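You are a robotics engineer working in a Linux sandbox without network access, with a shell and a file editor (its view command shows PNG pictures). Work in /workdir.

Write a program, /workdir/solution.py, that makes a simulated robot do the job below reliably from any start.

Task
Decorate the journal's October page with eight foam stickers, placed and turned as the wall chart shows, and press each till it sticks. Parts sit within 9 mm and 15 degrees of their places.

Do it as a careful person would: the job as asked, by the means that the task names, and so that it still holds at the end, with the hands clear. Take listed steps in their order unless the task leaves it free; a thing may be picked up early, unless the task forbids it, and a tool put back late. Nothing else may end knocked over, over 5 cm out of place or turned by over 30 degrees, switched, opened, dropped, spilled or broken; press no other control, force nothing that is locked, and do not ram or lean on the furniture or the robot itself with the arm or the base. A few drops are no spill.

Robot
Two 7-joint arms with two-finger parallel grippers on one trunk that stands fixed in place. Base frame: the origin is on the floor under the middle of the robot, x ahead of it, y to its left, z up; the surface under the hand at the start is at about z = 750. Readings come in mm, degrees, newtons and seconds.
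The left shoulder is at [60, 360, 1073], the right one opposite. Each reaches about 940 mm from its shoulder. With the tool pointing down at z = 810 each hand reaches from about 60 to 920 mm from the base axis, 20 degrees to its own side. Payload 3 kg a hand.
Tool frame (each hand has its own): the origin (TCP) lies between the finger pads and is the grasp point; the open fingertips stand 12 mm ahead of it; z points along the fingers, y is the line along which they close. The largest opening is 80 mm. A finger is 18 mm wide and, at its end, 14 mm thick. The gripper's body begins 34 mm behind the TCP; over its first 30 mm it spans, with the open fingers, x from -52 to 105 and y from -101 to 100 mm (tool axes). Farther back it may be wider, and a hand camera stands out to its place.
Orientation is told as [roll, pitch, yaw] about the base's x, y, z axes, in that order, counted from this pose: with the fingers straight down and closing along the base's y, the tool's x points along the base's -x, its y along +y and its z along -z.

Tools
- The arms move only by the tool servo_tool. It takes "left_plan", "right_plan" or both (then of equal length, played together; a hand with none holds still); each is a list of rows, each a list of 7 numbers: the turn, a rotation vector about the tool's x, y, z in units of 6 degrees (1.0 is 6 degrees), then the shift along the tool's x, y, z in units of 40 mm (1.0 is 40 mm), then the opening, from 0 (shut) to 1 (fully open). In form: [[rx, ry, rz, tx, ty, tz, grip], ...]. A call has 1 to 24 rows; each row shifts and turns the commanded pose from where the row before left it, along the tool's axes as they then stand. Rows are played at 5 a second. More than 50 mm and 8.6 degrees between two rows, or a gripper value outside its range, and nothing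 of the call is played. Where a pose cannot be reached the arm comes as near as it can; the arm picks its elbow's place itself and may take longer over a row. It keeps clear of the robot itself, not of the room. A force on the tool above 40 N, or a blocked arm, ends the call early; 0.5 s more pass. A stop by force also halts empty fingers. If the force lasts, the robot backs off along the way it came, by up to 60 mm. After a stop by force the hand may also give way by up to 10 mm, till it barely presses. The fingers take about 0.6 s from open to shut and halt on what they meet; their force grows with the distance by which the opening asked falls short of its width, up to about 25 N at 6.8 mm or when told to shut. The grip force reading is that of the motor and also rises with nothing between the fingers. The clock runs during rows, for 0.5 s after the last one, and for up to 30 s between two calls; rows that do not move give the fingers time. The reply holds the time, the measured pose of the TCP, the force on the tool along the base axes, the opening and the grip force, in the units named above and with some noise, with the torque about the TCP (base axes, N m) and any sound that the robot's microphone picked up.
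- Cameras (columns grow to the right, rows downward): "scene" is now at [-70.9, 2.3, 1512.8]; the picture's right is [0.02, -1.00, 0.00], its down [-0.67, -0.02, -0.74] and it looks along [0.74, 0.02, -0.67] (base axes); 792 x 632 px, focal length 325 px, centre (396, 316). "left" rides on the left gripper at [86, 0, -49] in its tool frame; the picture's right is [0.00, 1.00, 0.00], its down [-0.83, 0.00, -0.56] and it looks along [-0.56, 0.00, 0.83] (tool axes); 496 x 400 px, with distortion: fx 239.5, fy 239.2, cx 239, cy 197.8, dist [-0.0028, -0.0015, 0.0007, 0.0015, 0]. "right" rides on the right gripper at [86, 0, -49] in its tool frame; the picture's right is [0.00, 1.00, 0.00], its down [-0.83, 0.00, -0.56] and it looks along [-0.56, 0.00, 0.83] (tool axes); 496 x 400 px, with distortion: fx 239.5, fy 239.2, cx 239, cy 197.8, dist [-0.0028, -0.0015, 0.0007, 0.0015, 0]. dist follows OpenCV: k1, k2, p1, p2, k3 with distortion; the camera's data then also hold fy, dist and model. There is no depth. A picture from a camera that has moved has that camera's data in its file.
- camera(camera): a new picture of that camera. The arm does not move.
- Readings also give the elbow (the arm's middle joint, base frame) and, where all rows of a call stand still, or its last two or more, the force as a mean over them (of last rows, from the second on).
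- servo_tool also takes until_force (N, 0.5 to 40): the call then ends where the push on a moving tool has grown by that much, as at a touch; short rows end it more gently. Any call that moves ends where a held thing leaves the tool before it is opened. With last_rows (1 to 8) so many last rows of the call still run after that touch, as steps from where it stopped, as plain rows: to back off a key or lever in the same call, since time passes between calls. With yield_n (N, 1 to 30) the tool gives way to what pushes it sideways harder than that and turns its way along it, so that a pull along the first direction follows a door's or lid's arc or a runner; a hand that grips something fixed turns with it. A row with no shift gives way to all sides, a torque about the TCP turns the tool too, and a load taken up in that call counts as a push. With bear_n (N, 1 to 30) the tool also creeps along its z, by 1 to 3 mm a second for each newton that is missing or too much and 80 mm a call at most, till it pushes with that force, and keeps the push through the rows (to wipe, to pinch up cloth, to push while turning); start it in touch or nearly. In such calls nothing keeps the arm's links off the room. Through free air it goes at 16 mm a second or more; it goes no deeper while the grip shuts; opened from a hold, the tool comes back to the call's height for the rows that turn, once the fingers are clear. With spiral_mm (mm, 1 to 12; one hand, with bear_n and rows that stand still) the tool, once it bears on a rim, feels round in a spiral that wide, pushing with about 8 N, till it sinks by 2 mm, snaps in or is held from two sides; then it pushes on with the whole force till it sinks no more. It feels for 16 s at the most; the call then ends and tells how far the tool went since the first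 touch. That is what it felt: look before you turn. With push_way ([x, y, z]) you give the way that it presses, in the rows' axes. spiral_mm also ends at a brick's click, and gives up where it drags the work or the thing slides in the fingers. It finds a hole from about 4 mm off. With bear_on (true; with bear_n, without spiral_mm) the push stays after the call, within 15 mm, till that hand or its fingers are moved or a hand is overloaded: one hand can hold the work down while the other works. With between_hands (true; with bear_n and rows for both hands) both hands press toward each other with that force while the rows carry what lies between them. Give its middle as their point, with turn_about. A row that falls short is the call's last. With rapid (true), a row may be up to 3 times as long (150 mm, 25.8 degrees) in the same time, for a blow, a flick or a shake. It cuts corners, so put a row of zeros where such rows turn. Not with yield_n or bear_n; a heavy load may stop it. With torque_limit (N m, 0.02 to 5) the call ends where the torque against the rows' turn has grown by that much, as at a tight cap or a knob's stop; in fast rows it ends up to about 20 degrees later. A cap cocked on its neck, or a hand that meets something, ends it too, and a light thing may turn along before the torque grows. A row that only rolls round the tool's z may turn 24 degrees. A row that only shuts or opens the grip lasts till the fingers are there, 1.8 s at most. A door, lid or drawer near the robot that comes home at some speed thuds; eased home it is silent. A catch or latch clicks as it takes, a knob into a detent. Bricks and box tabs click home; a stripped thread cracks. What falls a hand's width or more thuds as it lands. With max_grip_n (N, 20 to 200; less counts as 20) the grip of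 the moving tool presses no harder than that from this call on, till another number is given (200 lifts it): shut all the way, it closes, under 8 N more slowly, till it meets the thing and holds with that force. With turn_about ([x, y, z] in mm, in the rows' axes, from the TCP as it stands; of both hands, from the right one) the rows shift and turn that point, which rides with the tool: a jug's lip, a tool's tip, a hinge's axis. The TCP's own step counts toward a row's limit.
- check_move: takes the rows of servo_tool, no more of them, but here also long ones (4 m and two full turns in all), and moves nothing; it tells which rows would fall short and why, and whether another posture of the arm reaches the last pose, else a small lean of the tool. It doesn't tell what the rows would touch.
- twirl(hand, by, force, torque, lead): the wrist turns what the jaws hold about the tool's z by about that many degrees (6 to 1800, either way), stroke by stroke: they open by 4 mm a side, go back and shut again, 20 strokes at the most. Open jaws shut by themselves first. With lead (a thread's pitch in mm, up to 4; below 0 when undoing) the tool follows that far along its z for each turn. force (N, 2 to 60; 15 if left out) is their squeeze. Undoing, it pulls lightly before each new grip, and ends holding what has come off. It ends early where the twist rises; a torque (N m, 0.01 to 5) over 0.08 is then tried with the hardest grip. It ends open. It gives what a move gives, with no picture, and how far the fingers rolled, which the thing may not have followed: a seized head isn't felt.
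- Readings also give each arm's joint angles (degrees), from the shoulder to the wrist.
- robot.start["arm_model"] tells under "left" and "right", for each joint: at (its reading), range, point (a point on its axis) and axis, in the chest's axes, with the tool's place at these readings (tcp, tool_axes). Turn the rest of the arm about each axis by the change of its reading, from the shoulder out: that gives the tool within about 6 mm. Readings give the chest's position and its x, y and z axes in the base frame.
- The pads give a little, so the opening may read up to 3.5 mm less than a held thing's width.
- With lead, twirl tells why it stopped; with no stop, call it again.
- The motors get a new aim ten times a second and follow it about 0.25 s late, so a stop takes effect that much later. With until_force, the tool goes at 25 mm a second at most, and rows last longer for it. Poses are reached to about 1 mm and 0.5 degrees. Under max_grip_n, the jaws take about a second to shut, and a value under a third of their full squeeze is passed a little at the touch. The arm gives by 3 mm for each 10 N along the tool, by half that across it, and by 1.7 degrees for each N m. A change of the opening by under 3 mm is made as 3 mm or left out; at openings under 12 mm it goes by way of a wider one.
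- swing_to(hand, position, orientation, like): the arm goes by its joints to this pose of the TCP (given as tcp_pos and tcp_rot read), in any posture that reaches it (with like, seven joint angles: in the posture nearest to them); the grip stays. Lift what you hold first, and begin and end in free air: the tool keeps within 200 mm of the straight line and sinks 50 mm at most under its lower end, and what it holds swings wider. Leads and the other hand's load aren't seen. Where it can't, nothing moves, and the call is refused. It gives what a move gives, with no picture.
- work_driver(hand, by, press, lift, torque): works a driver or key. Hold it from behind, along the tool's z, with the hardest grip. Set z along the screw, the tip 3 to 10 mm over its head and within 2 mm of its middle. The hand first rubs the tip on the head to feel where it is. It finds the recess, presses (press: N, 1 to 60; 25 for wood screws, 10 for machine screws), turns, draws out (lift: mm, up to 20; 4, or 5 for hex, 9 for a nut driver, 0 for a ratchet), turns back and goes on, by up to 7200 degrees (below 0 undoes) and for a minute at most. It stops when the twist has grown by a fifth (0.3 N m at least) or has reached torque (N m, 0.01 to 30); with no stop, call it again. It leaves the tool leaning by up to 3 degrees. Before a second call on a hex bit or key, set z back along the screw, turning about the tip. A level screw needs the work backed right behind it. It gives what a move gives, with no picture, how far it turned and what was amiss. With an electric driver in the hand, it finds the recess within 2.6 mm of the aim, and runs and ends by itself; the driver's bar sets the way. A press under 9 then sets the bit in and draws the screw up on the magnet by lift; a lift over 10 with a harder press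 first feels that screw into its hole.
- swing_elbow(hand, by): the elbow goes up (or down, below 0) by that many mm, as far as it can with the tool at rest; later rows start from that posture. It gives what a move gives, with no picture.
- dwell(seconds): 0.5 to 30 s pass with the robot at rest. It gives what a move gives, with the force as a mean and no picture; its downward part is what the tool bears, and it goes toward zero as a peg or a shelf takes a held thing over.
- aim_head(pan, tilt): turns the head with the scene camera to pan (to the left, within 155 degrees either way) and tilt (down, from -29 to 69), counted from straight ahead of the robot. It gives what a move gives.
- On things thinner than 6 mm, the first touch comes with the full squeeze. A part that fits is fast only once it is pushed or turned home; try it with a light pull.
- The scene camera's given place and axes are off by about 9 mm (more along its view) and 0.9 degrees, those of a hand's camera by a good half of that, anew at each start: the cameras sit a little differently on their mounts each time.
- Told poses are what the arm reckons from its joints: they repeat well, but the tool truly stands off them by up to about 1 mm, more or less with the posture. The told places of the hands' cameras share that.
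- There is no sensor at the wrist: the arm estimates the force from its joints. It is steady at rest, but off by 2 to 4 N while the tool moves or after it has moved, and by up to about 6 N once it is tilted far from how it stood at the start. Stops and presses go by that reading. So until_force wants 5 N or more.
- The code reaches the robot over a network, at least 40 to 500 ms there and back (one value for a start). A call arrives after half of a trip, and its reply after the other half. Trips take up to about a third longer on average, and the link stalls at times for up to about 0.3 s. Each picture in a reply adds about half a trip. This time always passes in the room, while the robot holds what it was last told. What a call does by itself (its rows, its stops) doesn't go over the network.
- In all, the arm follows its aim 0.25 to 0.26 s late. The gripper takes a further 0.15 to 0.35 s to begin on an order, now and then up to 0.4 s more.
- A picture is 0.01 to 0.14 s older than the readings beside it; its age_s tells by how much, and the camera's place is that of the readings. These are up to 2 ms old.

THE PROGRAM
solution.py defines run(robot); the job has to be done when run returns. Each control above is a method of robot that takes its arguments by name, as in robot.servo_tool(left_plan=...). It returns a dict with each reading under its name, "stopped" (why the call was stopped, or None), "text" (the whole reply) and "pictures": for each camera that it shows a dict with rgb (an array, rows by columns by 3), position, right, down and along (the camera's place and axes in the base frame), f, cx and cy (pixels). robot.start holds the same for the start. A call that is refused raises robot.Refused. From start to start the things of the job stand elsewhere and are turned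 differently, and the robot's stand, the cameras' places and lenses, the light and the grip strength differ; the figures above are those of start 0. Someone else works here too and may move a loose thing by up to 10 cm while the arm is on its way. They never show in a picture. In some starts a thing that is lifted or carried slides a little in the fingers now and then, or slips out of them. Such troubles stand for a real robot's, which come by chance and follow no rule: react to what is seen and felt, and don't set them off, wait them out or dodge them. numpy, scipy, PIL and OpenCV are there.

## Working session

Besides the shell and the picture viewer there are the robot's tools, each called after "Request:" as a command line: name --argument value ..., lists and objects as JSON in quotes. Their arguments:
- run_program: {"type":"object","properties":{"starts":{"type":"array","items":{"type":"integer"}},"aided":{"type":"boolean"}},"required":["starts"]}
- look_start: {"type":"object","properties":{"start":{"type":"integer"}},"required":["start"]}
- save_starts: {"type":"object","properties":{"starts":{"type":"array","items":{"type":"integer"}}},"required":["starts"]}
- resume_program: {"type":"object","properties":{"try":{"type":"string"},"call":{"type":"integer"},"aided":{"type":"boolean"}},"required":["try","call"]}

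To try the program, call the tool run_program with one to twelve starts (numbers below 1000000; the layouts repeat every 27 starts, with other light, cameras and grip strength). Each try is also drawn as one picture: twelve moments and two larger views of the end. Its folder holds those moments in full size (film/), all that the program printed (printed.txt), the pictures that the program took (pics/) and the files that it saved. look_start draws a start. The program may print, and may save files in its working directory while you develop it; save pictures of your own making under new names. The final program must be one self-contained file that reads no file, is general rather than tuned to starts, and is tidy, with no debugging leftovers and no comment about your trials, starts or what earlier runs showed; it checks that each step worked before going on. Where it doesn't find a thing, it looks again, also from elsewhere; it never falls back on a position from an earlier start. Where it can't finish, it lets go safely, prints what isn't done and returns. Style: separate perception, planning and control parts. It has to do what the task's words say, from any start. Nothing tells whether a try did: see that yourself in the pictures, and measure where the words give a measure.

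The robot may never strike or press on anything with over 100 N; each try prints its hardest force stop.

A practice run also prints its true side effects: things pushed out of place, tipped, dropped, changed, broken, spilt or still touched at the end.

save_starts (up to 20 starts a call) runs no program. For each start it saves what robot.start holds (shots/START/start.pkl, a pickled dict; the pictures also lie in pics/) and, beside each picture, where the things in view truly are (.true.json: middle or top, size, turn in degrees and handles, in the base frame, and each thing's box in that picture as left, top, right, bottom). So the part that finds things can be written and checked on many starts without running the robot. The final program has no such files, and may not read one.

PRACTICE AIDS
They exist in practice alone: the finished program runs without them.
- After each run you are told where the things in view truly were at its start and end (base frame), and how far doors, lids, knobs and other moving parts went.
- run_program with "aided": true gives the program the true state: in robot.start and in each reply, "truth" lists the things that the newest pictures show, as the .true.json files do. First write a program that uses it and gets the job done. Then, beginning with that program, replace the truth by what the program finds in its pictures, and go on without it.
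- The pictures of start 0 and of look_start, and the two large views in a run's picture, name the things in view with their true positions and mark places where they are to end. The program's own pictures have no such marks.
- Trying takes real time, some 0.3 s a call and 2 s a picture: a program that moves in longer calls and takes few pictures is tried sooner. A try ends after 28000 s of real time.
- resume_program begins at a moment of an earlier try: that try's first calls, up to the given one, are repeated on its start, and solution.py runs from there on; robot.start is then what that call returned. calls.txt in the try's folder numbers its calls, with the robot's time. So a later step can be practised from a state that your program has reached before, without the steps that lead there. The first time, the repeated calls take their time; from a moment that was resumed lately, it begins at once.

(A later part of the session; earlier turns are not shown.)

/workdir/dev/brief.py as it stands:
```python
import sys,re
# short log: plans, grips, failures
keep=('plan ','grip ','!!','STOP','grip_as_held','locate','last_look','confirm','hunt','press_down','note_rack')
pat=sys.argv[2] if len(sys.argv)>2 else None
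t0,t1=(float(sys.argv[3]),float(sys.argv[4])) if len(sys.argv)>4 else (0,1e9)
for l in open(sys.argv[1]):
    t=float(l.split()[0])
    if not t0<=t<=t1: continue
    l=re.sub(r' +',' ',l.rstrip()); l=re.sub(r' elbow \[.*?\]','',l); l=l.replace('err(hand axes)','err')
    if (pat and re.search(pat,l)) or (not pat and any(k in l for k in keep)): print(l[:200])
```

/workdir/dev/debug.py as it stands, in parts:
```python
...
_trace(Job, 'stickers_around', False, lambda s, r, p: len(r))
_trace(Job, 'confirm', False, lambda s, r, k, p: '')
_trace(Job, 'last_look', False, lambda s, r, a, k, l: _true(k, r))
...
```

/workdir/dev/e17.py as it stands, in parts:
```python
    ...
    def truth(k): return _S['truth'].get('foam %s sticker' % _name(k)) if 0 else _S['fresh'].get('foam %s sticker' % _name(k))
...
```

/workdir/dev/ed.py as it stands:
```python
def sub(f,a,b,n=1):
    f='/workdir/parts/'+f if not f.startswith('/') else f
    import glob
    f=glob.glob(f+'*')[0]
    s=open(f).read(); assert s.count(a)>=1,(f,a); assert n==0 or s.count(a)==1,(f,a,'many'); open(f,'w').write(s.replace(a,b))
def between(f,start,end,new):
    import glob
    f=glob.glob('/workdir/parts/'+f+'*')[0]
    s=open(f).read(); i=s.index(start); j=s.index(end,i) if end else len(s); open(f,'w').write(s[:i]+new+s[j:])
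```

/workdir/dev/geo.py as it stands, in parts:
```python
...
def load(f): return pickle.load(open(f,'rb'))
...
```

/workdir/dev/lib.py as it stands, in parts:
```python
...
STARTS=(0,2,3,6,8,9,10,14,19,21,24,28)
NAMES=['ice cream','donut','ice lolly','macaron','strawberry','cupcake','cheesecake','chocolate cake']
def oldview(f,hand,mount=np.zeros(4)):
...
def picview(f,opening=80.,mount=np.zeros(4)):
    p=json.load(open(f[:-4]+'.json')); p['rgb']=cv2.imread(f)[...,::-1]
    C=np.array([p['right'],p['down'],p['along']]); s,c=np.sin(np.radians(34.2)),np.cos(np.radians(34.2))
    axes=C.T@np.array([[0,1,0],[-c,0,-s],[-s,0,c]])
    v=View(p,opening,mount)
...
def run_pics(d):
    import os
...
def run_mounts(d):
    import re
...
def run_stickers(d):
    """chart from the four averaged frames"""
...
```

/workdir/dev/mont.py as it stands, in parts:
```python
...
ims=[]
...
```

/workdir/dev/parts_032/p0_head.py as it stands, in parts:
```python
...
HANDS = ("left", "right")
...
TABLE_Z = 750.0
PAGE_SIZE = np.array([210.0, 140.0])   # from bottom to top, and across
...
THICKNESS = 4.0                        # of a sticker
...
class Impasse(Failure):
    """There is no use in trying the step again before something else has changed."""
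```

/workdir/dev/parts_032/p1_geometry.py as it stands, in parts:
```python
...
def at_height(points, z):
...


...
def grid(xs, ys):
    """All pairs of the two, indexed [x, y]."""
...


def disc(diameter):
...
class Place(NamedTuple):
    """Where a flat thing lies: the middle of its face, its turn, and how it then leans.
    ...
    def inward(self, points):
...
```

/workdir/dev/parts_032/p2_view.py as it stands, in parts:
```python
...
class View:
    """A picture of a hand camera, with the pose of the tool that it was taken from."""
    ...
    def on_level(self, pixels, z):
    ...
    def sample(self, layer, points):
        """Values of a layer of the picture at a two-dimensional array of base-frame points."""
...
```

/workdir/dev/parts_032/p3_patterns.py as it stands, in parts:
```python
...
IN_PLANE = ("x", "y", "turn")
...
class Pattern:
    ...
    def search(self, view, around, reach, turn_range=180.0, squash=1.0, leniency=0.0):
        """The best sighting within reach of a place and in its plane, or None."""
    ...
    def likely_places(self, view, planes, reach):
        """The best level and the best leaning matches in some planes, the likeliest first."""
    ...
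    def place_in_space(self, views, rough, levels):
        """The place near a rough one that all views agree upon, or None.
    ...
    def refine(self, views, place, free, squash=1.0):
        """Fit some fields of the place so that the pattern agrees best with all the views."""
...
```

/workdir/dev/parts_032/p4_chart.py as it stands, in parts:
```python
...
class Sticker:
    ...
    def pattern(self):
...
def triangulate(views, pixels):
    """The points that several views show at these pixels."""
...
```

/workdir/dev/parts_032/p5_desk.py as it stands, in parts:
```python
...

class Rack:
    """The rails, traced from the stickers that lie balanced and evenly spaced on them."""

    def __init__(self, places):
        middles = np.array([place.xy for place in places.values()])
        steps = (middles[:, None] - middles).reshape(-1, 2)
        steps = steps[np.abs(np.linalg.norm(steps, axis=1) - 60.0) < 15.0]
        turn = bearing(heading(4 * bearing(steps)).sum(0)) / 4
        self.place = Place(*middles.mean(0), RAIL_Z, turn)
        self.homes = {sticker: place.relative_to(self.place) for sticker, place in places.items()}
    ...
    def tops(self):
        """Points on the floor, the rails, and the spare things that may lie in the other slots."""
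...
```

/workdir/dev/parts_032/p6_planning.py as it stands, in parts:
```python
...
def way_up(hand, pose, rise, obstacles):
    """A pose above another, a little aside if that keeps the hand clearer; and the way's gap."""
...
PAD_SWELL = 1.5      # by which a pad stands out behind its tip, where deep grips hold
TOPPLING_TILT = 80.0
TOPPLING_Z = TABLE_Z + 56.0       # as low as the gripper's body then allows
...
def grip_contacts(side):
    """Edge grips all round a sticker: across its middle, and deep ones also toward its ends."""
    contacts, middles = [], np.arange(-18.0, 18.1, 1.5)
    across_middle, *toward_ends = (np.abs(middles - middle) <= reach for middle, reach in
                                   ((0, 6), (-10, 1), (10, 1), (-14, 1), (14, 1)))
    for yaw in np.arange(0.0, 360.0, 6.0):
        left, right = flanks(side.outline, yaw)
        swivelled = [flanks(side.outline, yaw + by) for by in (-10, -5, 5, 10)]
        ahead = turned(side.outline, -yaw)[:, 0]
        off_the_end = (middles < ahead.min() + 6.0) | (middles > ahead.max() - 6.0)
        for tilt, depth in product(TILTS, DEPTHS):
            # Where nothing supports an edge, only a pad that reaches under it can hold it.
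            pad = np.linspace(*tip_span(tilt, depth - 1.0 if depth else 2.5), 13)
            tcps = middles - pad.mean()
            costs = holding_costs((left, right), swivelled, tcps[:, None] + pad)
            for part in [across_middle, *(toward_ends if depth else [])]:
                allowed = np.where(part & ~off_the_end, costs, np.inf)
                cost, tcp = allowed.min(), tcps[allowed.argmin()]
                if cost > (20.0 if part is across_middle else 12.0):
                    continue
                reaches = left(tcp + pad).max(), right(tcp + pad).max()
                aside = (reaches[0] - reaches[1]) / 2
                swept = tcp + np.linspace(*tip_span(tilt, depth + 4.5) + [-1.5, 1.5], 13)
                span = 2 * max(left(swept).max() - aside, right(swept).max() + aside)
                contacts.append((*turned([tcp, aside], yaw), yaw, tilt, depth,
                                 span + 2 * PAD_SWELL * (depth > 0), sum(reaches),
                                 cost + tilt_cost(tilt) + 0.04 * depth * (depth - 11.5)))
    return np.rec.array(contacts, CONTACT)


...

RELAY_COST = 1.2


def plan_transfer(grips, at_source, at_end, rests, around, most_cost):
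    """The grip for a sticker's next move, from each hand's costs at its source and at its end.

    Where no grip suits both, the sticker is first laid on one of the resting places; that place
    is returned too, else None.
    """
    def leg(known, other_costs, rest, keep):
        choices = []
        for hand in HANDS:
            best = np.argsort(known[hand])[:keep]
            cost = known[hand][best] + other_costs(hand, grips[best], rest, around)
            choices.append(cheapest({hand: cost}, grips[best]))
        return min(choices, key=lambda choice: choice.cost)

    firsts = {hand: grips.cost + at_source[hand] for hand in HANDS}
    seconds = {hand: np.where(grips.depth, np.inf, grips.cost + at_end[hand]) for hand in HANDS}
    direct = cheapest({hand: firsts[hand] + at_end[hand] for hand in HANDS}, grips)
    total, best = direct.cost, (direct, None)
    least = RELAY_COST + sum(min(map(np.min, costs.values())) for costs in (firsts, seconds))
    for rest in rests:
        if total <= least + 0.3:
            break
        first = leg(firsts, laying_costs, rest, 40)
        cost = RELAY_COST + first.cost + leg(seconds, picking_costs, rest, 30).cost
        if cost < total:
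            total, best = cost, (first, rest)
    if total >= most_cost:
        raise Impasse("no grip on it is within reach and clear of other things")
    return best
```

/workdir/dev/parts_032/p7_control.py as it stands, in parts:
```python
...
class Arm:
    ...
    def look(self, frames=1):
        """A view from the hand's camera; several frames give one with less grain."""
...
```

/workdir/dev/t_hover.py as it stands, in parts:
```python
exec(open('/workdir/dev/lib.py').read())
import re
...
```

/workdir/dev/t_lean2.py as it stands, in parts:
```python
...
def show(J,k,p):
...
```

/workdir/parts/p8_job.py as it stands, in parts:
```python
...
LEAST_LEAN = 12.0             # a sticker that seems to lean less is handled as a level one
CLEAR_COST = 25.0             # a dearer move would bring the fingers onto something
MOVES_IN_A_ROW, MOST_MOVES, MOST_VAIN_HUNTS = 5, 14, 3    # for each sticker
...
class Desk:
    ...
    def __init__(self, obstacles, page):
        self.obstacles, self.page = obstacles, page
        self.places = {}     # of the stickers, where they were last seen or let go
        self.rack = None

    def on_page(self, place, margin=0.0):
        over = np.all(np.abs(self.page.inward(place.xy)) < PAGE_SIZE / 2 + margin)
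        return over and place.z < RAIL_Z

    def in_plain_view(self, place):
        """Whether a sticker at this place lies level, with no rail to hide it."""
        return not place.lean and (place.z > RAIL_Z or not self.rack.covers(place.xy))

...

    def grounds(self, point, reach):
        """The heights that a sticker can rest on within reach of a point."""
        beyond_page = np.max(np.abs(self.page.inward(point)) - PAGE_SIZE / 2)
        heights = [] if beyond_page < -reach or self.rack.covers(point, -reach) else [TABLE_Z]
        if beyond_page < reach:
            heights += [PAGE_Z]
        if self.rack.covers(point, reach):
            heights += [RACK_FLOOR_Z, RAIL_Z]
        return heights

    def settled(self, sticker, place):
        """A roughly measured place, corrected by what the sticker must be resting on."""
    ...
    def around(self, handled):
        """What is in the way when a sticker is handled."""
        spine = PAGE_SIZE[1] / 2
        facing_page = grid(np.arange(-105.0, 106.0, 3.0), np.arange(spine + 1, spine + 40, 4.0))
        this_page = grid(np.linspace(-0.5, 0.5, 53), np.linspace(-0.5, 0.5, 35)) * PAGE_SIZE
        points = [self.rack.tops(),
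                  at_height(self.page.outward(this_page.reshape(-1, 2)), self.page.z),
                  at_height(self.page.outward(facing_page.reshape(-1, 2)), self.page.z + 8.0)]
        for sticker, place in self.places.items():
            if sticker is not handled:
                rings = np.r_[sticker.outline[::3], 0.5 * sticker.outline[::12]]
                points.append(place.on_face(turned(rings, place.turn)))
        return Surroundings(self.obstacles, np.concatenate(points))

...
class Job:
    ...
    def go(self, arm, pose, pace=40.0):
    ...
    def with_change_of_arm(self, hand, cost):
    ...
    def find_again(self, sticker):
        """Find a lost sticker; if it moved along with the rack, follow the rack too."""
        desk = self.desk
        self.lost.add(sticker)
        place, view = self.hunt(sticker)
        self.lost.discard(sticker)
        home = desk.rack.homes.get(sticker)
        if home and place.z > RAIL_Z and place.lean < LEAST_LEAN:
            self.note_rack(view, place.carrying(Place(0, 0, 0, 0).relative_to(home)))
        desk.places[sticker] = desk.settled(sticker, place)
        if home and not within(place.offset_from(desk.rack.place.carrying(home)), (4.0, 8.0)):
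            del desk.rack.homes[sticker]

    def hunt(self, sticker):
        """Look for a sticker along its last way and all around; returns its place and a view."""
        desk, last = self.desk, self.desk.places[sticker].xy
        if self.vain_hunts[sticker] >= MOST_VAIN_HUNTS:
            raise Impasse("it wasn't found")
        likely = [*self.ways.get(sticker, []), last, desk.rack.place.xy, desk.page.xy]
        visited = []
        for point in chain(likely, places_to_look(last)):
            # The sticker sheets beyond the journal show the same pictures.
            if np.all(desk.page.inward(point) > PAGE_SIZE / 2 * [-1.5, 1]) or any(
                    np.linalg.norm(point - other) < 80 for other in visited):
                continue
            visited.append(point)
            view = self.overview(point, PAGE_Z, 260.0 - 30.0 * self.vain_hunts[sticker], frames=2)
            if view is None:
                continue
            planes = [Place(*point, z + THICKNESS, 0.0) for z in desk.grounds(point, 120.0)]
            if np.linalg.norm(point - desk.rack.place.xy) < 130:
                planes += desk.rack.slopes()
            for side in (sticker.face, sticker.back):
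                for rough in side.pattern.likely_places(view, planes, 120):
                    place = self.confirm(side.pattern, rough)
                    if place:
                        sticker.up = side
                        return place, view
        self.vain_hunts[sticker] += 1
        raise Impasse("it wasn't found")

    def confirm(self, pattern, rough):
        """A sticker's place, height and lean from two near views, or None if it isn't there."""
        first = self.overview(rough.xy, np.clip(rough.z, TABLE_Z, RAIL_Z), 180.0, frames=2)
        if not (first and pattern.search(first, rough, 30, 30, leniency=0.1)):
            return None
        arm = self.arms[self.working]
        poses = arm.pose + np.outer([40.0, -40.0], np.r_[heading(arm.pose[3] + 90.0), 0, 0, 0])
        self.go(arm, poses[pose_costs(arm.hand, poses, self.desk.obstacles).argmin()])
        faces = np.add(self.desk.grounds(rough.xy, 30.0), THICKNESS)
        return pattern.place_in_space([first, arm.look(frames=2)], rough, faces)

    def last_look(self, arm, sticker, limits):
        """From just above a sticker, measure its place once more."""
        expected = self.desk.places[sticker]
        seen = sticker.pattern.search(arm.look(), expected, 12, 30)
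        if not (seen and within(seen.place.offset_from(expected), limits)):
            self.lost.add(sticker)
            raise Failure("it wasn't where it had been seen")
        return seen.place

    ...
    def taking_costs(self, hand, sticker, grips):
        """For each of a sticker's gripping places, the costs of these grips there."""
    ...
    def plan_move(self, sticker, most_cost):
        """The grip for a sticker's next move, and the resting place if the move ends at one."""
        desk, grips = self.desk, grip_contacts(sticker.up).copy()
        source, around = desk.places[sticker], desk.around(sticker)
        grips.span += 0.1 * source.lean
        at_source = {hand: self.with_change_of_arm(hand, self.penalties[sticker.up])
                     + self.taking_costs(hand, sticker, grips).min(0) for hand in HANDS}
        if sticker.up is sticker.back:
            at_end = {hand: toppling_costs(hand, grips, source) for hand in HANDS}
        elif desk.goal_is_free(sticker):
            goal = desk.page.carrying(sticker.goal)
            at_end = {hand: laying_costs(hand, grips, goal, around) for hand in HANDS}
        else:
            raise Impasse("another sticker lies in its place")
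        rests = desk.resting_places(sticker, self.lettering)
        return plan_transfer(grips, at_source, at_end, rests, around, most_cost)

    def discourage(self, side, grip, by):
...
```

View /workdir/view/a1.png

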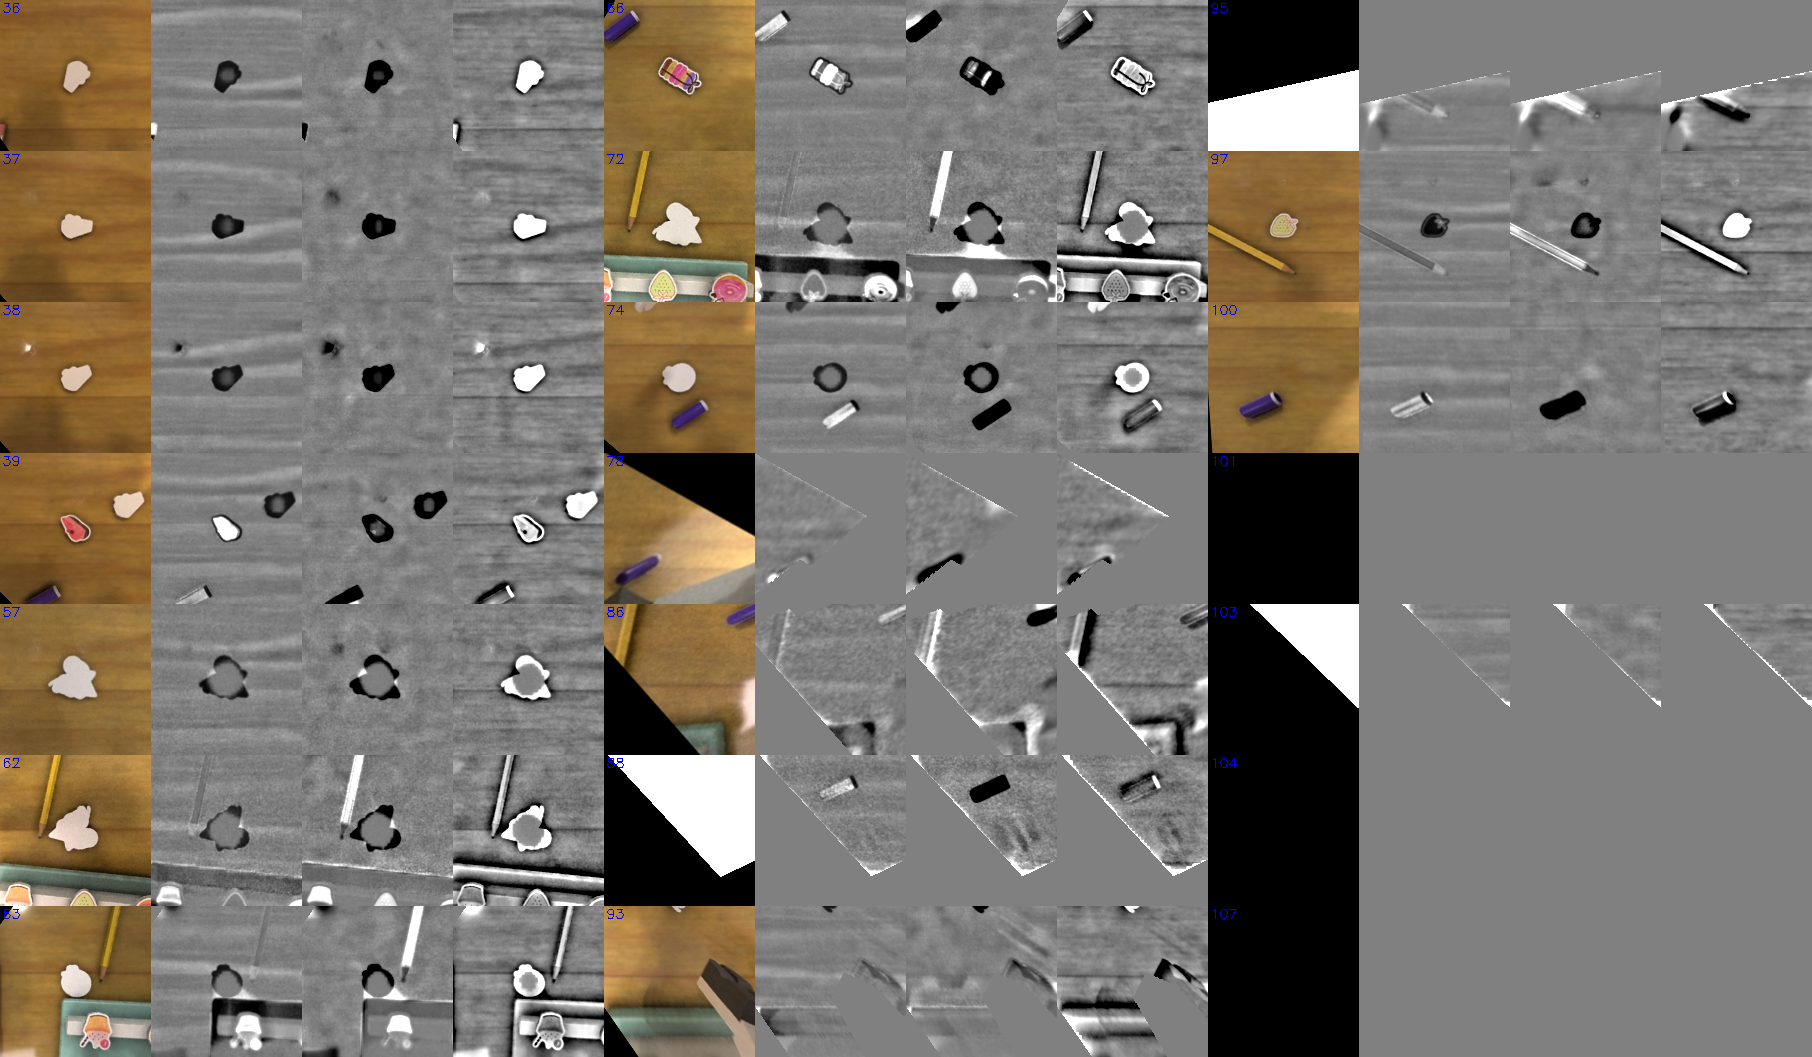

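```bash
cd /workdir && cat >> dev/lib.py <<'E'
def timed_pics(d):
    cam=[float(l.split()[1]) for l in open(d+'/calls.txt') if l.split()[-1]=='camera']
    return list(zip(cam,run_pics(d)))
def grouped_views(d,M,t0=0,t1=1e9,last=None):
    """looks between two times, frames from one pose averaged"""
    out=[]
    P=[(t,f) for t,f in timed_pics(d) if t0<=t<=t1]
    for t,f in (P[-last:] if last else P):
        hand='left' if f.endswith('left.png') else 'right'; v=picview(f,80.,M[hand])
        if out and np.linalg.norm(out[-1].tcp-v.tcp)<.7 and t-out[-1].t<1.2:
            v=View({**v.picture,'rgb':(v.rgb+out.pop().rgb)/2},80.,M[hand])
        v.t,v.file,v.mount=t,f,M[hand]; out.append(v)
    return out
E
cat > dev/t_low.py <<'E'
exec(open('/workdir/dev/lib.py').read())
import re,os
cases=[]
for d in sorted(glob.glob('/workdir/runs/03[013]_*')+glob.glob('/workdir/runs/02[789]_*')):
    if not os.path.exists(d+'/truth.txt'): continue
    last=None; M=run_mounts(d)
    for l in open(d+'/log.txt'):
        m=re.search(r'([\d.]+) c(\d+) +confirm (\w+) \(.*?\) -> \(([-\d.]+) ([-\d.]+) ([-\d.]+) ([-\d.]+)',l)
        if not m or float(m.group(6))>768: continue
        t=float(m.group(1)); p=np.array(m.groups()[3:],float)
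        if last is not None and np.linalg.norm(p[:2]-last)<25: continue
        last=p[:2]
        V=grouped_views(d,M,t-15,t+1.0,4)[-2:]
        if len(V)==2 and 35<np.linalg.norm(V[0].tcp-V[1].tcp)<45 and p[2]<761 or p[2]>761.1 and len(V)==2 and 35<np.linalg.norm(V[0].tcp-V[1].tcp)<45:
            cases.append((d.split('/')[-1],t,p,[(v.picture,80.,v.mount) for v in V]))
print(len(cases)); pickle.dump(cases,open('/workdir/dev/low.pkl','wb'))
E
python3 dev/t_low.py
cat > dev/t_low2.py <<'E'
exec(open('/workdir/dev/lib.py').read())
cases=pickle.load(open('/workdir/dev/low.pkl','rb'))
def odd_spots(views, plane, bare):
    points, oddness = at_height(plane, TABLE_Z + 4.0), []
    for view in views:
        seen = bare & (view.sample(view.free, points) > 0.99)
        colour = view.sample(view.colour, points)
        colour[~seen] = np.median(colour[seen], 0)
        usual = cv2.resize(ndimage.median_filter(colour[::4, ::4], (9, 9, 1)), seen.shape[::-1])
        odd = np.linalg.norm((colour - usual) / [0.15, 0.17, 0.12], axis=2)
        oddness.append(np.where(seen, odd, np.nan))
    return oddness
tiles=[]
a,b=map(int,sys.argv[1:3])
for i in range(a,min(b,len(cases))):
    name,c,p,V=cases[i]; V=[View(*v) for v in V]
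    span=np.arange(-80.,80.); plane=p[:2]+grid(span,span); pts=at_height(plane,754.)
    im=V[0].sample(V[0].rgb,pts); im=np.clip(im*150/max(np.median(im[...,0]),20),0,255)[...,::-1].astype(np.uint8).copy()
    o=odd_spots(V,plane,np.linalg.norm(plane-p[:2],axis=2)>14)
    m=np.uint8(np.nan_to_num(np.fmin(*o))>1)
    m=cv2.morphologyEx(cv2.morphologyEx(m,cv2.MORPH_CLOSE,disc(7)),cv2.MORPH_OPEN,disc(3))
    cv2.drawContours(im,cv2.findContours(m,cv2.RETR_LIST,cv2.CHAIN_APPROX_NONE)[0],-1,(255,0,0),1)
    cv2.putText(im,str(i),(2,12),0,.45,(255,255,255),1); tiles.append(im)
n=11; tiles+=[tiles[0]*0]*(-len(tiles)%n)
cv2.imwrite('/workdir/view/a1.png',np.vstack([np.hstack(tiles[k:k+n]) for k in range(0,len(tiles),n)]))
E
python3 dev/t_low2.py 45 133
```

```text
179
```

View /workdir/view/a1.png

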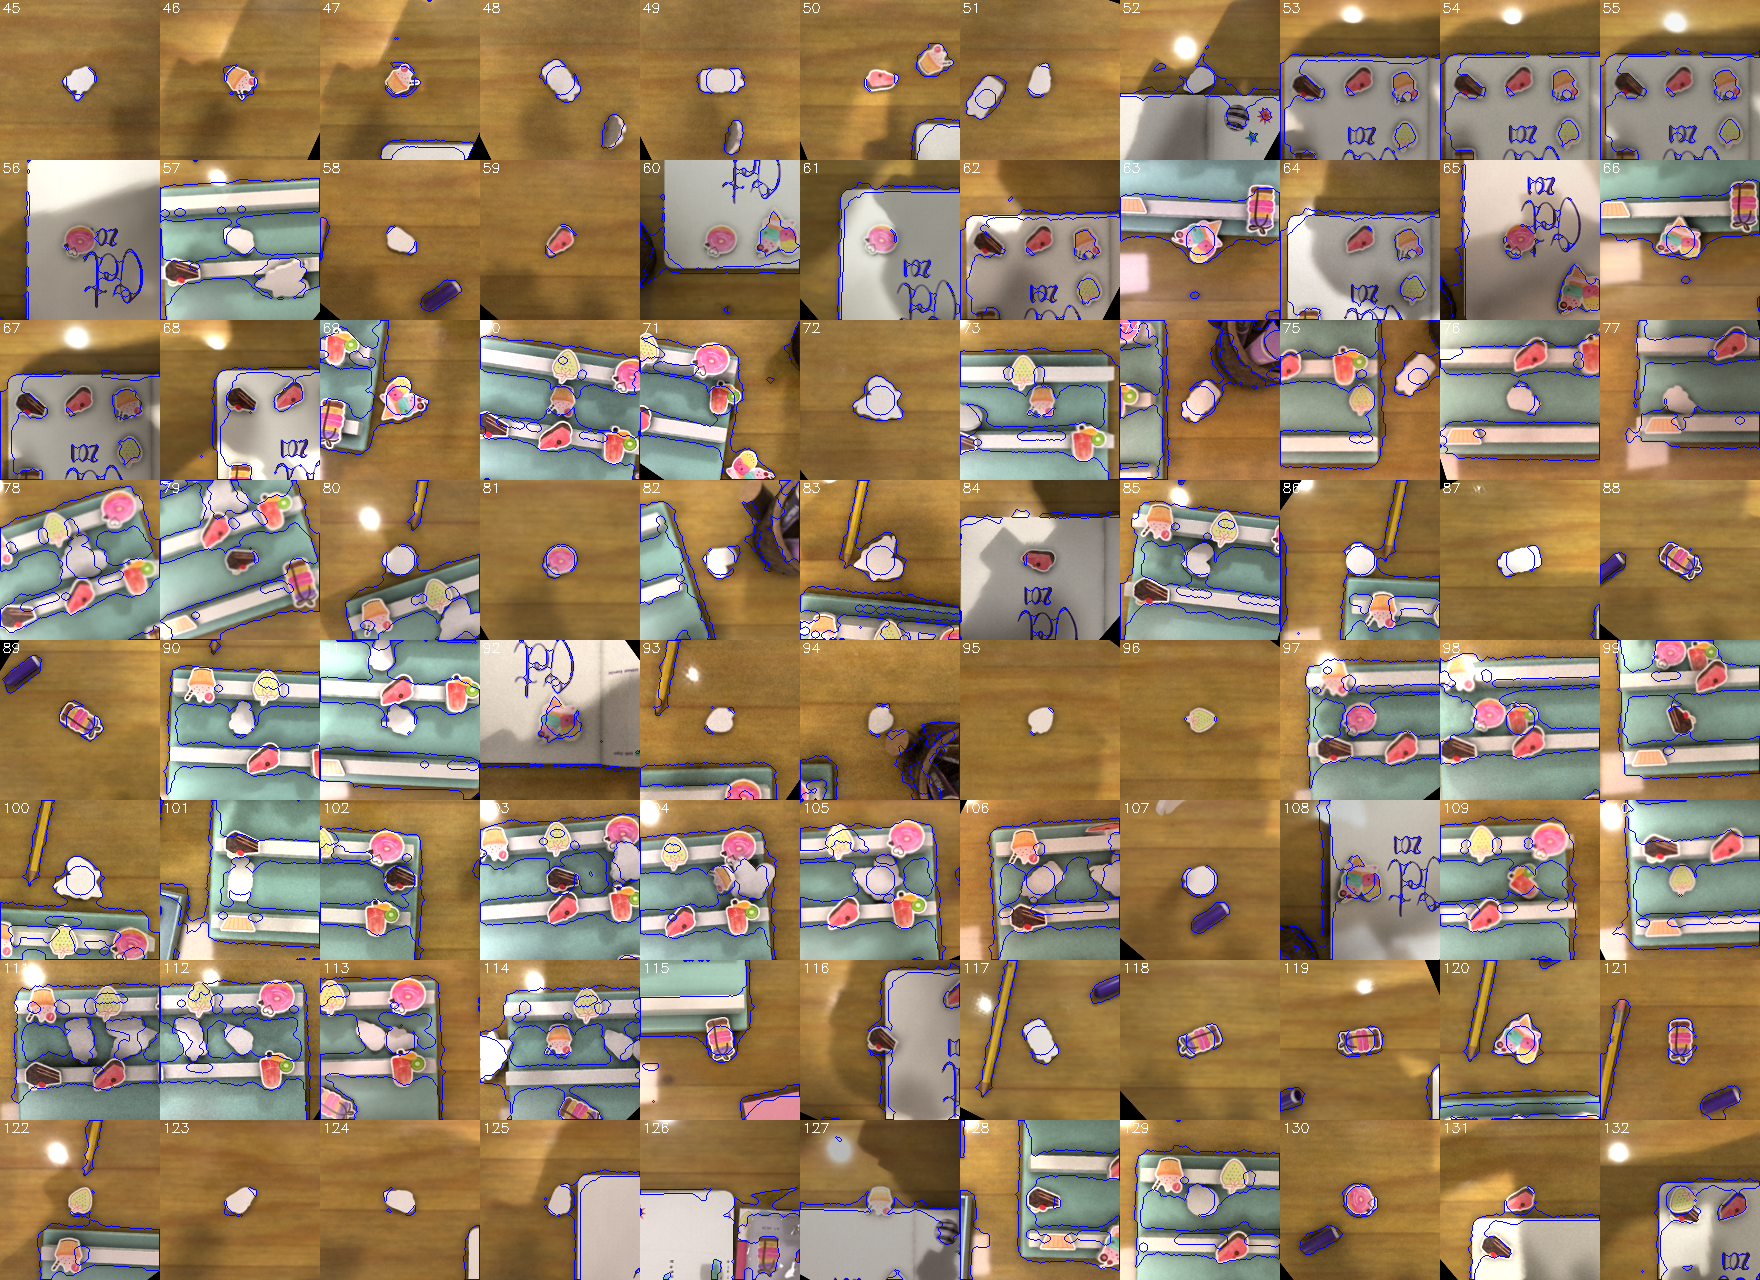

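```bash
cd /workdir && python3 - <<'E'
exec(open('/workdir/dev/ed.py').read())
# loose things
sub('p5','''class Rack:
''','''def loose_things(views, middle, reach, known):
    """Points of the table around a middle that look bare in none of the views.

    What the known things, given as points on their tops, cover in a view is left out.
    """
    span = np.arange(-reach, reach)
    plane, z = middle + grid(span, span), TABLE_Z + THICKNESS
    points, odd = at_height(plane, z), True
    for view in views:
        covered = np.zeros(plane.shape[:2], np.uint8)
        drop = (view.eye[2] - z) / (view.eye[2] - known[:, 2:])
        behind = view.eye[:2] + drop * (known[:, :2] - view.eye[:2])
        cells = np.round(np.r_[known[:, :2], behind] - plane[0, 0]).astype(int)
        covered[tuple(cells[np.all((cells >= 0) & (cells < len(span)), 1)].T)] = 1
        covered = cv2.morphologyEx(cv2.dilate(covered, disc(9)), cv2.MORPH_CLOSE, disc(11))
        seen = (covered == 0) & (view.sample(view.free, points) > 0.99)
        if not seen.any():
            return np.zeros((0, 2))
        colour = view.sample(view.colour, points)
        colour[~seen] = np.median(colour[seen], 0)
        usual = cv2.resize(ndimage.median_filter(colour[::4, ::4], (9, 9, 1)), seen.shape)
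        odd &= seen & (np.linalg.norm((colour - usual) / [0.15, 0.17, 0.12], axis=2) > 1.0)
    odd = cv2.morphologyEx(np.uint8(odd), cv2.MORPH_CLOSE, disc(7))
    return plane[::2, ::2][cv2.morphologyEx(odd, cv2.MORPH_OPEN, disc(3))[::2, ::2] > 0]


class Rack:
''')
sub('p8','''        self.rack = None

    def on_page''','''        self.rack = None
        self.litter = np.zeros((0, 2))    # points of other low things, which may roll at a touch

    def on_page''')
sub('p8','''    def grounds(self, point, reach):''','''    def note_litter(self, views, middle, reach):
        """Replace what is known of the other low things around a point by what views show."""
        self.litter = self.litter[np.abs(self.litter - middle).max(1) > reach]
        found = loose_things(views, middle, reach, self.around(None).clutter)
        self.litter = np.r_[self.litter, found]

    def grounds(self, point, reach):''')
sub('p8','''        points = [self.rack.tops(),
''','''        points = [self.rack.tops(), at_height(self.litter, self.page.z),
''')
sub('p8','''        place, view = self.hunt(sticker)
''','''        place, view, near_views = self.hunt(sticker)
''')
sub('p8','''        desk.places[sticker] = desk.settled(sticker, place)
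''','''        desk.places[sticker] = desk.settled(sticker, place)
        desk.note_litter(near_views, place.xy, 80.0)
''')
sub('p8','''all around; returns its place and a view."""''','''all around; returns its place and views."""''')
sub('p8','''                for rough in side.pattern.likely_places(view, planes, 120):
                    place = self.confirm(side.pattern, rough)
                    if place:
                        sticker.up = side
                        return place, view
''','''                for rough in side.pattern.likely_places(view, planes, 120):
                    # The print on the facing page has outlines like those of the blank backs.
                    doubtful = side is sticker.back and desk.beyond_spine(rough.xy)
                    if doubtful and not self.vain_hunts[sticker]:
                        continue
                    place, near_views = self.confirm(side.pattern, rough)
                    if place:
                        sticker.up = side
                        return place, view, near_views
''')
sub('p8','''            if np.all(desk.page.inward(point) > PAGE_SIZE / 2 * [-1.5, 1]) or any(
                    np.linalg.norm(point - other) < 80 for other in visited):
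                continue
''','''            if desk.beyond_spine(point) or any(
                    np.linalg.norm(point - other) < 80 for other in visited):
                continue
''')
sub('p8','''    def in_plain_view(self, place):''','''    def beyond_spine(self, point):
        return np.all(self.page.inward(point) > PAGE_SIZE / 2 * [-1.1, 1.0])

    def in_plain_view(self, place):''')
sub('p8','''        """A sticker's place, height and lean from two near views, or None if it isn't there."""''',
'''        """A sticker's place, height and lean, None if it isn't there; and the near views of it."""''')
sub('p8','''leniency=0.1)):
            return None
        arm = self.arms[self.working]''','''leniency=0.1)):
            return None, []
        arm = self.arms[self.working]''')
sub('p8','''        faces = np.add(self.desk.grounds(rough.xy, 30.0), THICKNESS)
        return pattern.place_in_space([first, arm.look(frames=2)], rough, faces)
''','''        faces = np.add(self.desk.grounds(rough.xy, 30.0), THICKNESS)
        views = [first, arm.look(frames=2)]
        return pattern.place_in_space(views, rough, faces), views
''')
# second last look
sub('p8','''        expected = self.desk.places[sticker]
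        seen = sticker.pattern.search(arm.look(), expected, 12, 30)
''','''        expected, hover = self.desk.places[sticker], arm.pose
        seen = sticker.pattern.search(arm.look(), expected, 12, 30)
        if not seen:    # a lamp may glare on it from just there
            self.go(arm, way_up(arm.hand, hover, 50.0, self.desk.obstacles)[0])
            seen = sticker.pattern.search(arm.look(), expected, 12, 30)
            self.go(arm, hover)
''')
# livelock
sub('p8','''        grips.span += 0.1 * source.lean
        at_source = {hand: self.with_change_of_arm(hand, self.penalties[sticker.up])
                     + self.taking_costs(hand, sticker, grips).min(0) for hand in HANDS}
''','''        grips.span += 0.1 * source.lean
        grips.cost += self.penalties[sticker.up]
        at_source = {hand: self.with_change_of_arm(hand, self.taking_costs(hand, sticker, grips))
                     .min(0) for hand in HANDS}
''')
sub('p8','''        return plan_transfer(grips, at_source, at_end, rests, around, most_cost)
''','''        relay_cost = RELAY_COST * (1 + self.moves[sticker] / 3)
        cost, move = plan_transfer(grips, at_source, at_end, rests, around, relay_cost)
        if cost >= most_cost:
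            raise Impasse("no grip on it is within reach and clear of other things")
        return move
''')
sub('p8','''CLEAR_COST = 25.0 ''','''RELAY_COST = 1.2              # of laying a sticker down on its way, to grip it anew
CLEAR_COST = 25.0 ''')
sub('p6','''RELAY_COST = 1.2


def plan_transfer(grips, at_source, at_end, rests, around, most_cost):
    """The grip for a sticker's next move, from each hand's costs at its source and at its end.

    Where no grip suits both, the sticker is first laid on one of the resting places; that place
    is returned too, else None.
    """''','''def plan_transfer(grips, at_source, at_end, rests, around, relay_cost):
    """The cost of taking a sticker to its end, from each hand's costs there and at its source.

    With it comes the next move: a choice of grip and, where no grip suits both places, the
    resting place on which the sticker is first laid, else None.
    """''')
sub('p6','least = RELAY_COST +','least = relay_cost +')
sub('p6','cost = RELAY_COST + first','cost = relay_cost + first')
sub('p6','''    if total >= most_cost:
        raise Impasse("no grip on it is within reach and clear of other things")
    return best''','''    return total, best''')
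# last-resort grips
sub('p6','''                if cost > (20.0 if part is across_middle else 12.0):
                    continue
''','''                if depth and cost > (POOR_HOLD if part is across_middle else 12.0):
                    continue
                # A poor grip on a sticker that lies flat at least turns it toward a better one.
                cost = min(cost, POOR_HOLD + 0.2 * (cost - POOR_HOLD), 1.5 * POOR_HOLD)
''')
sub('p6','''TOPPLING_TILT = 80.0''','''POOR_HOLD = 20.0     # the cost of a grip that the sticker will hardly stay in
TOPPLING_TILT = 80.0''')
E
sed -i "s/_trace(Job, 'confirm', False, lambda s, r, k, p: '')/_trace(Job, 'confirm', False, lambda s, r, k, p: ''); _trace(Desk, 'note_litter', False, lambda s, r, *a: len(s.litter))/" dev/debug.py; cat dev/t_plan3.py; grep -n "def search" -A3 parts/p3*; python3 dev/brief.py runs/031_start2028/log.txt 'hunt|confirm|dropped' | grep -A6 -i 'hunt cheese' | head -20
```

```text
exec(open('/workdir/dev/lib.py').read())
import time, json
M,(st,lett)=run_chart('/workdir/runs/024_start1011')
P0=np.load('view/pts0.npy'); P0=P0[(P0[:,2]>773)&(P0[:,0]<760)&((P0[:,1]>20)|(P0[:,1]<-200))]
DT=[-10,0,20,0,0,-20,0,20]
def layout(s):
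    T={}
    for f in glob.glob(f'shots/{s}/pics/*.true.json'):
        for t in json.load(open(f))['things']: T[t['name']]=t
    for n,ref in (('pink highlighter cap',(675,135)),('grey fineliner cap',(704,147)),('thermal printer',(642,-280)),('magenta gel pen cap',(658,103)),('black fineliner cap',(669,79))):
        if n in T: d=np.array(T[n]['centre'][:2])-ref; break
    S=[T.get('foam %s sticker'%n) for n in NAMES]
    return d,S
REL=np.array([(68,0),(-60,56),(0,56),(68,56),(-60,0),(-60,-56),(0,0),(0,-56.)])
def make(s):
    d,S=layout(s); j=[i for i,t in enumerate(S) if t]
    if not j: return None
    j=j[0]; yaw=S[j]['yaw']+90; c=np.array(S[j]['centre'][:2])-turned(REL[j],yaw)
    rack=at_height(c+turned(grid(np.arange(-75,85,1.5),np.arange(-80,80,1.5)).reshape(-1,2),yaw),783.)
    D=Desk(Obstacles(np.r_[P0+np.r_[d,0],rack]),Place(605+d[0],230+d[1],757.,0))
    D.places={k:Place(*(c+turned(r-(turned(k.outline,dt).min(0)+turned(k.outline,dt).max(0))/2,yaw)),782.,yaw+dt) for k,r,dt in zip(st,REL,DT)}; D.rack=Rack(D.places)
    J=Job.__new__(Job); J.desk=D; J.stickers=st; J.lettering=lett; J.working=None; J.penalties=defaultdict(float)
    return J,d,c,yaw
if __name__=='__main__':
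  for s in map(int,sys.argv[1:]) if len(sys.argv)>1 else range(27):
    m=make(s)
    if not m: print(s,'no truth'); continue
    J,d,c,yaw=m; D=J.desk; txt='%2d dy%4.0f rack %.0f,%.0f '%(s,d[1],*c); t0=time.time()
    for k,n in zip(st,NAMES):
        txt+='| '+n[:2]+n[4]+' '
        for i in range(4):
            try: ch,rest=J.plan_move(k,np.inf)
            except Failure as e: txt+='FAIL '; break
            J.working=ch.hand; g=ch.contact
            txt+='%s%.0f/%.0f/%.0f%s:%.0f '%(ch.hand[0].upper(),g.yaw%180,g.tilt,g.depth,'@%.0f'%a if abs(a:=heading(g.yaw%180)@[g.x,g.y])>7 else '',ch.cost)
            D.places[k]=rest or D.page.carrying(k.goal)
            if not rest: break
    print(txt,flush=True)
44:    def search(self, view, around, reach, turn_range=180.0, squash=1.0, leniency=0.0):
45-        """The best sighting within reach of a place and in its plane, or None."""
46-        span = np.arange(-int(reach) - self.radius, int(reach) + self.radius + 1)
47-        points = around.on_face(grid(span, span))
 728.9 c366 hunt cheesecake
 738.0 c375 confirm relief (509.1 74.0 754.0 46.3) -> None
 743.5 c381 confirm relief (509.7 75.4 761.0 47.0) -> None
 752.8 c390 confirm tint (493.1 146.9 754.0 -11.5) -> (493.9 145.4 758.0 -8.0 lean -1 -23)
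 787.1 c402 hunt cheesecake
 796.1 c411 confirm relief (508.1 76.3 761.0 45.9) -> None
 801.3 c417 confirm relief (512.8 68.0 754.0 -79.8) -> None
 828.1 c427 confirm relief (834.5 -98.9 769.8 108.5 lean 34 42) -> None
 838.4 c431 confirm relief (744.4 -88.2 731.3 96.9 lean 3 -39) -> None
 844.4 c437 confirm relief (782.1 -102.3 782.0 -46.3) -> None
 858.3 c447 confirm tint (486.1 147.0 754.0 19.4) -> None
--
 896.5 c485 hunt cheesecake
 904.9 c494 confirm tint (487.6 147.3 754.0 23.0) -> None
 910.0 c500 confirm tint (486.9 147.9 761.0 23.1) -> None
 915.7 c506 confirm relief (508.2 76.5 761.0 47.5) -> None
 920.9 c512 confirm relief (513.0 67.6 754.0 -77.8) -> None
 950.2 c524 confirm relief (902.9 -132.4 712.9 -72.6 lean 12 40) -> None
 955.9 c530 confirm relief (832.4 -109.5 805.7 87.4 lean -26 -35) -> None
```

```bash
cd /workdir && cat > dev/t_c1.py <<'E'
exec(open('/workdir/dev/lib.py').read())
def test(d,name,t,rough,levels):
    M=run_mounts(d); st,_=run_stickers(d); k=st[NAMES.index(name)]; p=k.face.pattern
    V=grouped_views(d,M,t-12,t+.5,4)[-2:]
    print(d[-8:],name,[(v.file[-14:],v.t) for v in V],'least',p.least_score)
    found=[p.search(v,rough,30,30,leniency=0.4) for v in V]
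    for v,f in zip(V,found): print('  single',f and (np.array(f.place),round(f.score,2)), f and (lambda s:(np.array(s.place),round(s.score,2)))(p.refine([v],f.place,(*IN_PLANE,'lean_x','lean_y'))))
    pixels=[[v.pixels(np.array(s.place[:3]))] for v,s in zip(V,found)]
    start=Place(*triangulate(V,pixels)[0],*found[0].place[3:])
    for z in levels: s=p.refine(V,Place(*V[0].on_level(pixels[0],z)[0],z,start.turn),IN_PLANE); print('  level',np.array(s.place),round(s.score,3))
    s=p.refine(V,start,Place._fields); print('  free',np.array(s.place),round(s.score,3))
    return [v.file for v in V]
F=[]
F+=test('/workdir/runs/031_start2028','cheesecake',858.3,Place(486.1,147,754,19.4),[754,761])
F+=test('/workdir/runs/031_start2028','cheesecake',904.9,Place(487.6,147.3,754,23),[754,761])
F+=test('/workdir/runs/033_start3011','strawberry',766.1,Place(529.2,16.3,754,-45.8),[754])
import os; os.system('python3 dev/mont.py view/a1.png 3 1.0 '+' '.join(F))
d='/workdir/runs/033_start3011'; M=run_mounts(d); st,_=run_stickers(d); p=st[4].face.pattern
for v in grouped_views(d,M,786,800):
    f=p.search(v,Place(530,16,754,0),120,leniency=.4); print(v.t,f and (np.array(f.place),round(f.score,2)), f and (lambda s:(np.array(s.place),round(s.score,2)))(p.refine([v],f.place,(*IN_PLANE,'lean_x','lean_y'))))
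E
python3 dev/t_c1.py; grep -n "least_score\|Pattern(" parts/p4*
```

```text
tart2028 cheesecake [('/495_right.png', 856.3), ('/498_right.png', 858.8)] least 0.75
  single (array([488.96, 146.63, 754.  ,  21.67,   0.  ,   0.  ]), 0.79) (array([488.06, 147.43, 754.  ,  19.76, -12.  , -12.  ]), 0.78)
  single (array([486.98, 146.82, 754.  ,  19.06,   0.  ,   0.  ]), 0.95) (array([486.87, 146.79, 754.  ,  24.04,   0.1 , -15.68]), 0.97)
  level [487.68 146.79 754.    20.73   0.     0.  ] 0.808
  level [487.3  148.27 761.    19.7    0.     0.  ] 0.817
  free [487.25 147.68 758.5   23.55   4.49 -15.36] 0.868
tart2028 cheesecake [('/543_right.png', 903.0), ('/546_right.png', 905.4)] least 0.75
  single (array([488.74, 146.57, 754.  ,  21.45,   0.  ,   0.  ]), 0.79) (array([487.82, 147.44, 754.  ,  19.85, -12.  , -12.  ]), 0.77)
  single (array([487.08, 146.62, 754.  ,  18.86,   0.  ,   0.  ]), 0.95) (array([486.99, 146.59, 754.  ,  23.66,   0.13, -15.05]), 0.97)
  level [487.69 146.64 754.    20.67   0.     0.  ] 0.818
  level [487.32 148.18 761.    19.4    0.     0.  ] 0.819
  free [487.27 147.51 758.21  23.42   3.79 -15.28] 0.873
tart3011 strawberry [('s/406_left.png', 763.9), ('s/408_left.png', 766.5)] least 0.75
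  single (array([530.34,  17.09, 754.  , -42.34,   0.  ,   0.  ]), 0.95) (array([530.24,  17.15, 754.  , -41.61,   5.62,  -9.71]), 0.96)
  single (array([529.22,  17.  , 754.  , -44.38,   0.  ,   0.  ]), 0.96) (array([529.36,  16.96, 754.  , -46.34,   2.53,  11.82]), 0.96)
  level [529.8   17.14 754.   -44.14   0.     0.  ] 0.912
  free [530.07  17.72 757.79 -44.87   7.08   0.05] 0.939
787.5 (array([507.56,  11.56, 754.  ,  54.38,   0.  ,   0.  ]), 0.61) (array([507.84,  11.79, 754.  ,  57.42, -52.97,   5.42]), 0.73)
791.0 (array([508.25,  12.61, 754.  ,  28.45,   0.  ,   0.  ]), 0.63) (array([507.9 ,  11.26, 754.  ,  43.94, -47.72,  11.2 ]), 0.73)
795.4 (array([530.47,  16.53, 754.  , -38.78,   0.  ,   0.  ]), 0.73) (array([530.58,  17.26, 754.  , -43.9 , -23.36,   5.03]), 0.97)
799.0 (array([531.13,  15.74, 754.  , -39.33,   0.  ,   0.  ]), 0.84) (array([531.21,  16.42, 754.  , -45.27, -24.33,   3.2 ]), 0.97)
147:    return Side(Pattern("tint", colour[..., :2].copy(), mask, middle, least_score=0.75),
159:    return Side(Pattern("relief", sheet, mask, middle, least_score=0.51),
192:    return stickers, Pattern("ink", ink, mask, page_middle, least_score=0.6)
```

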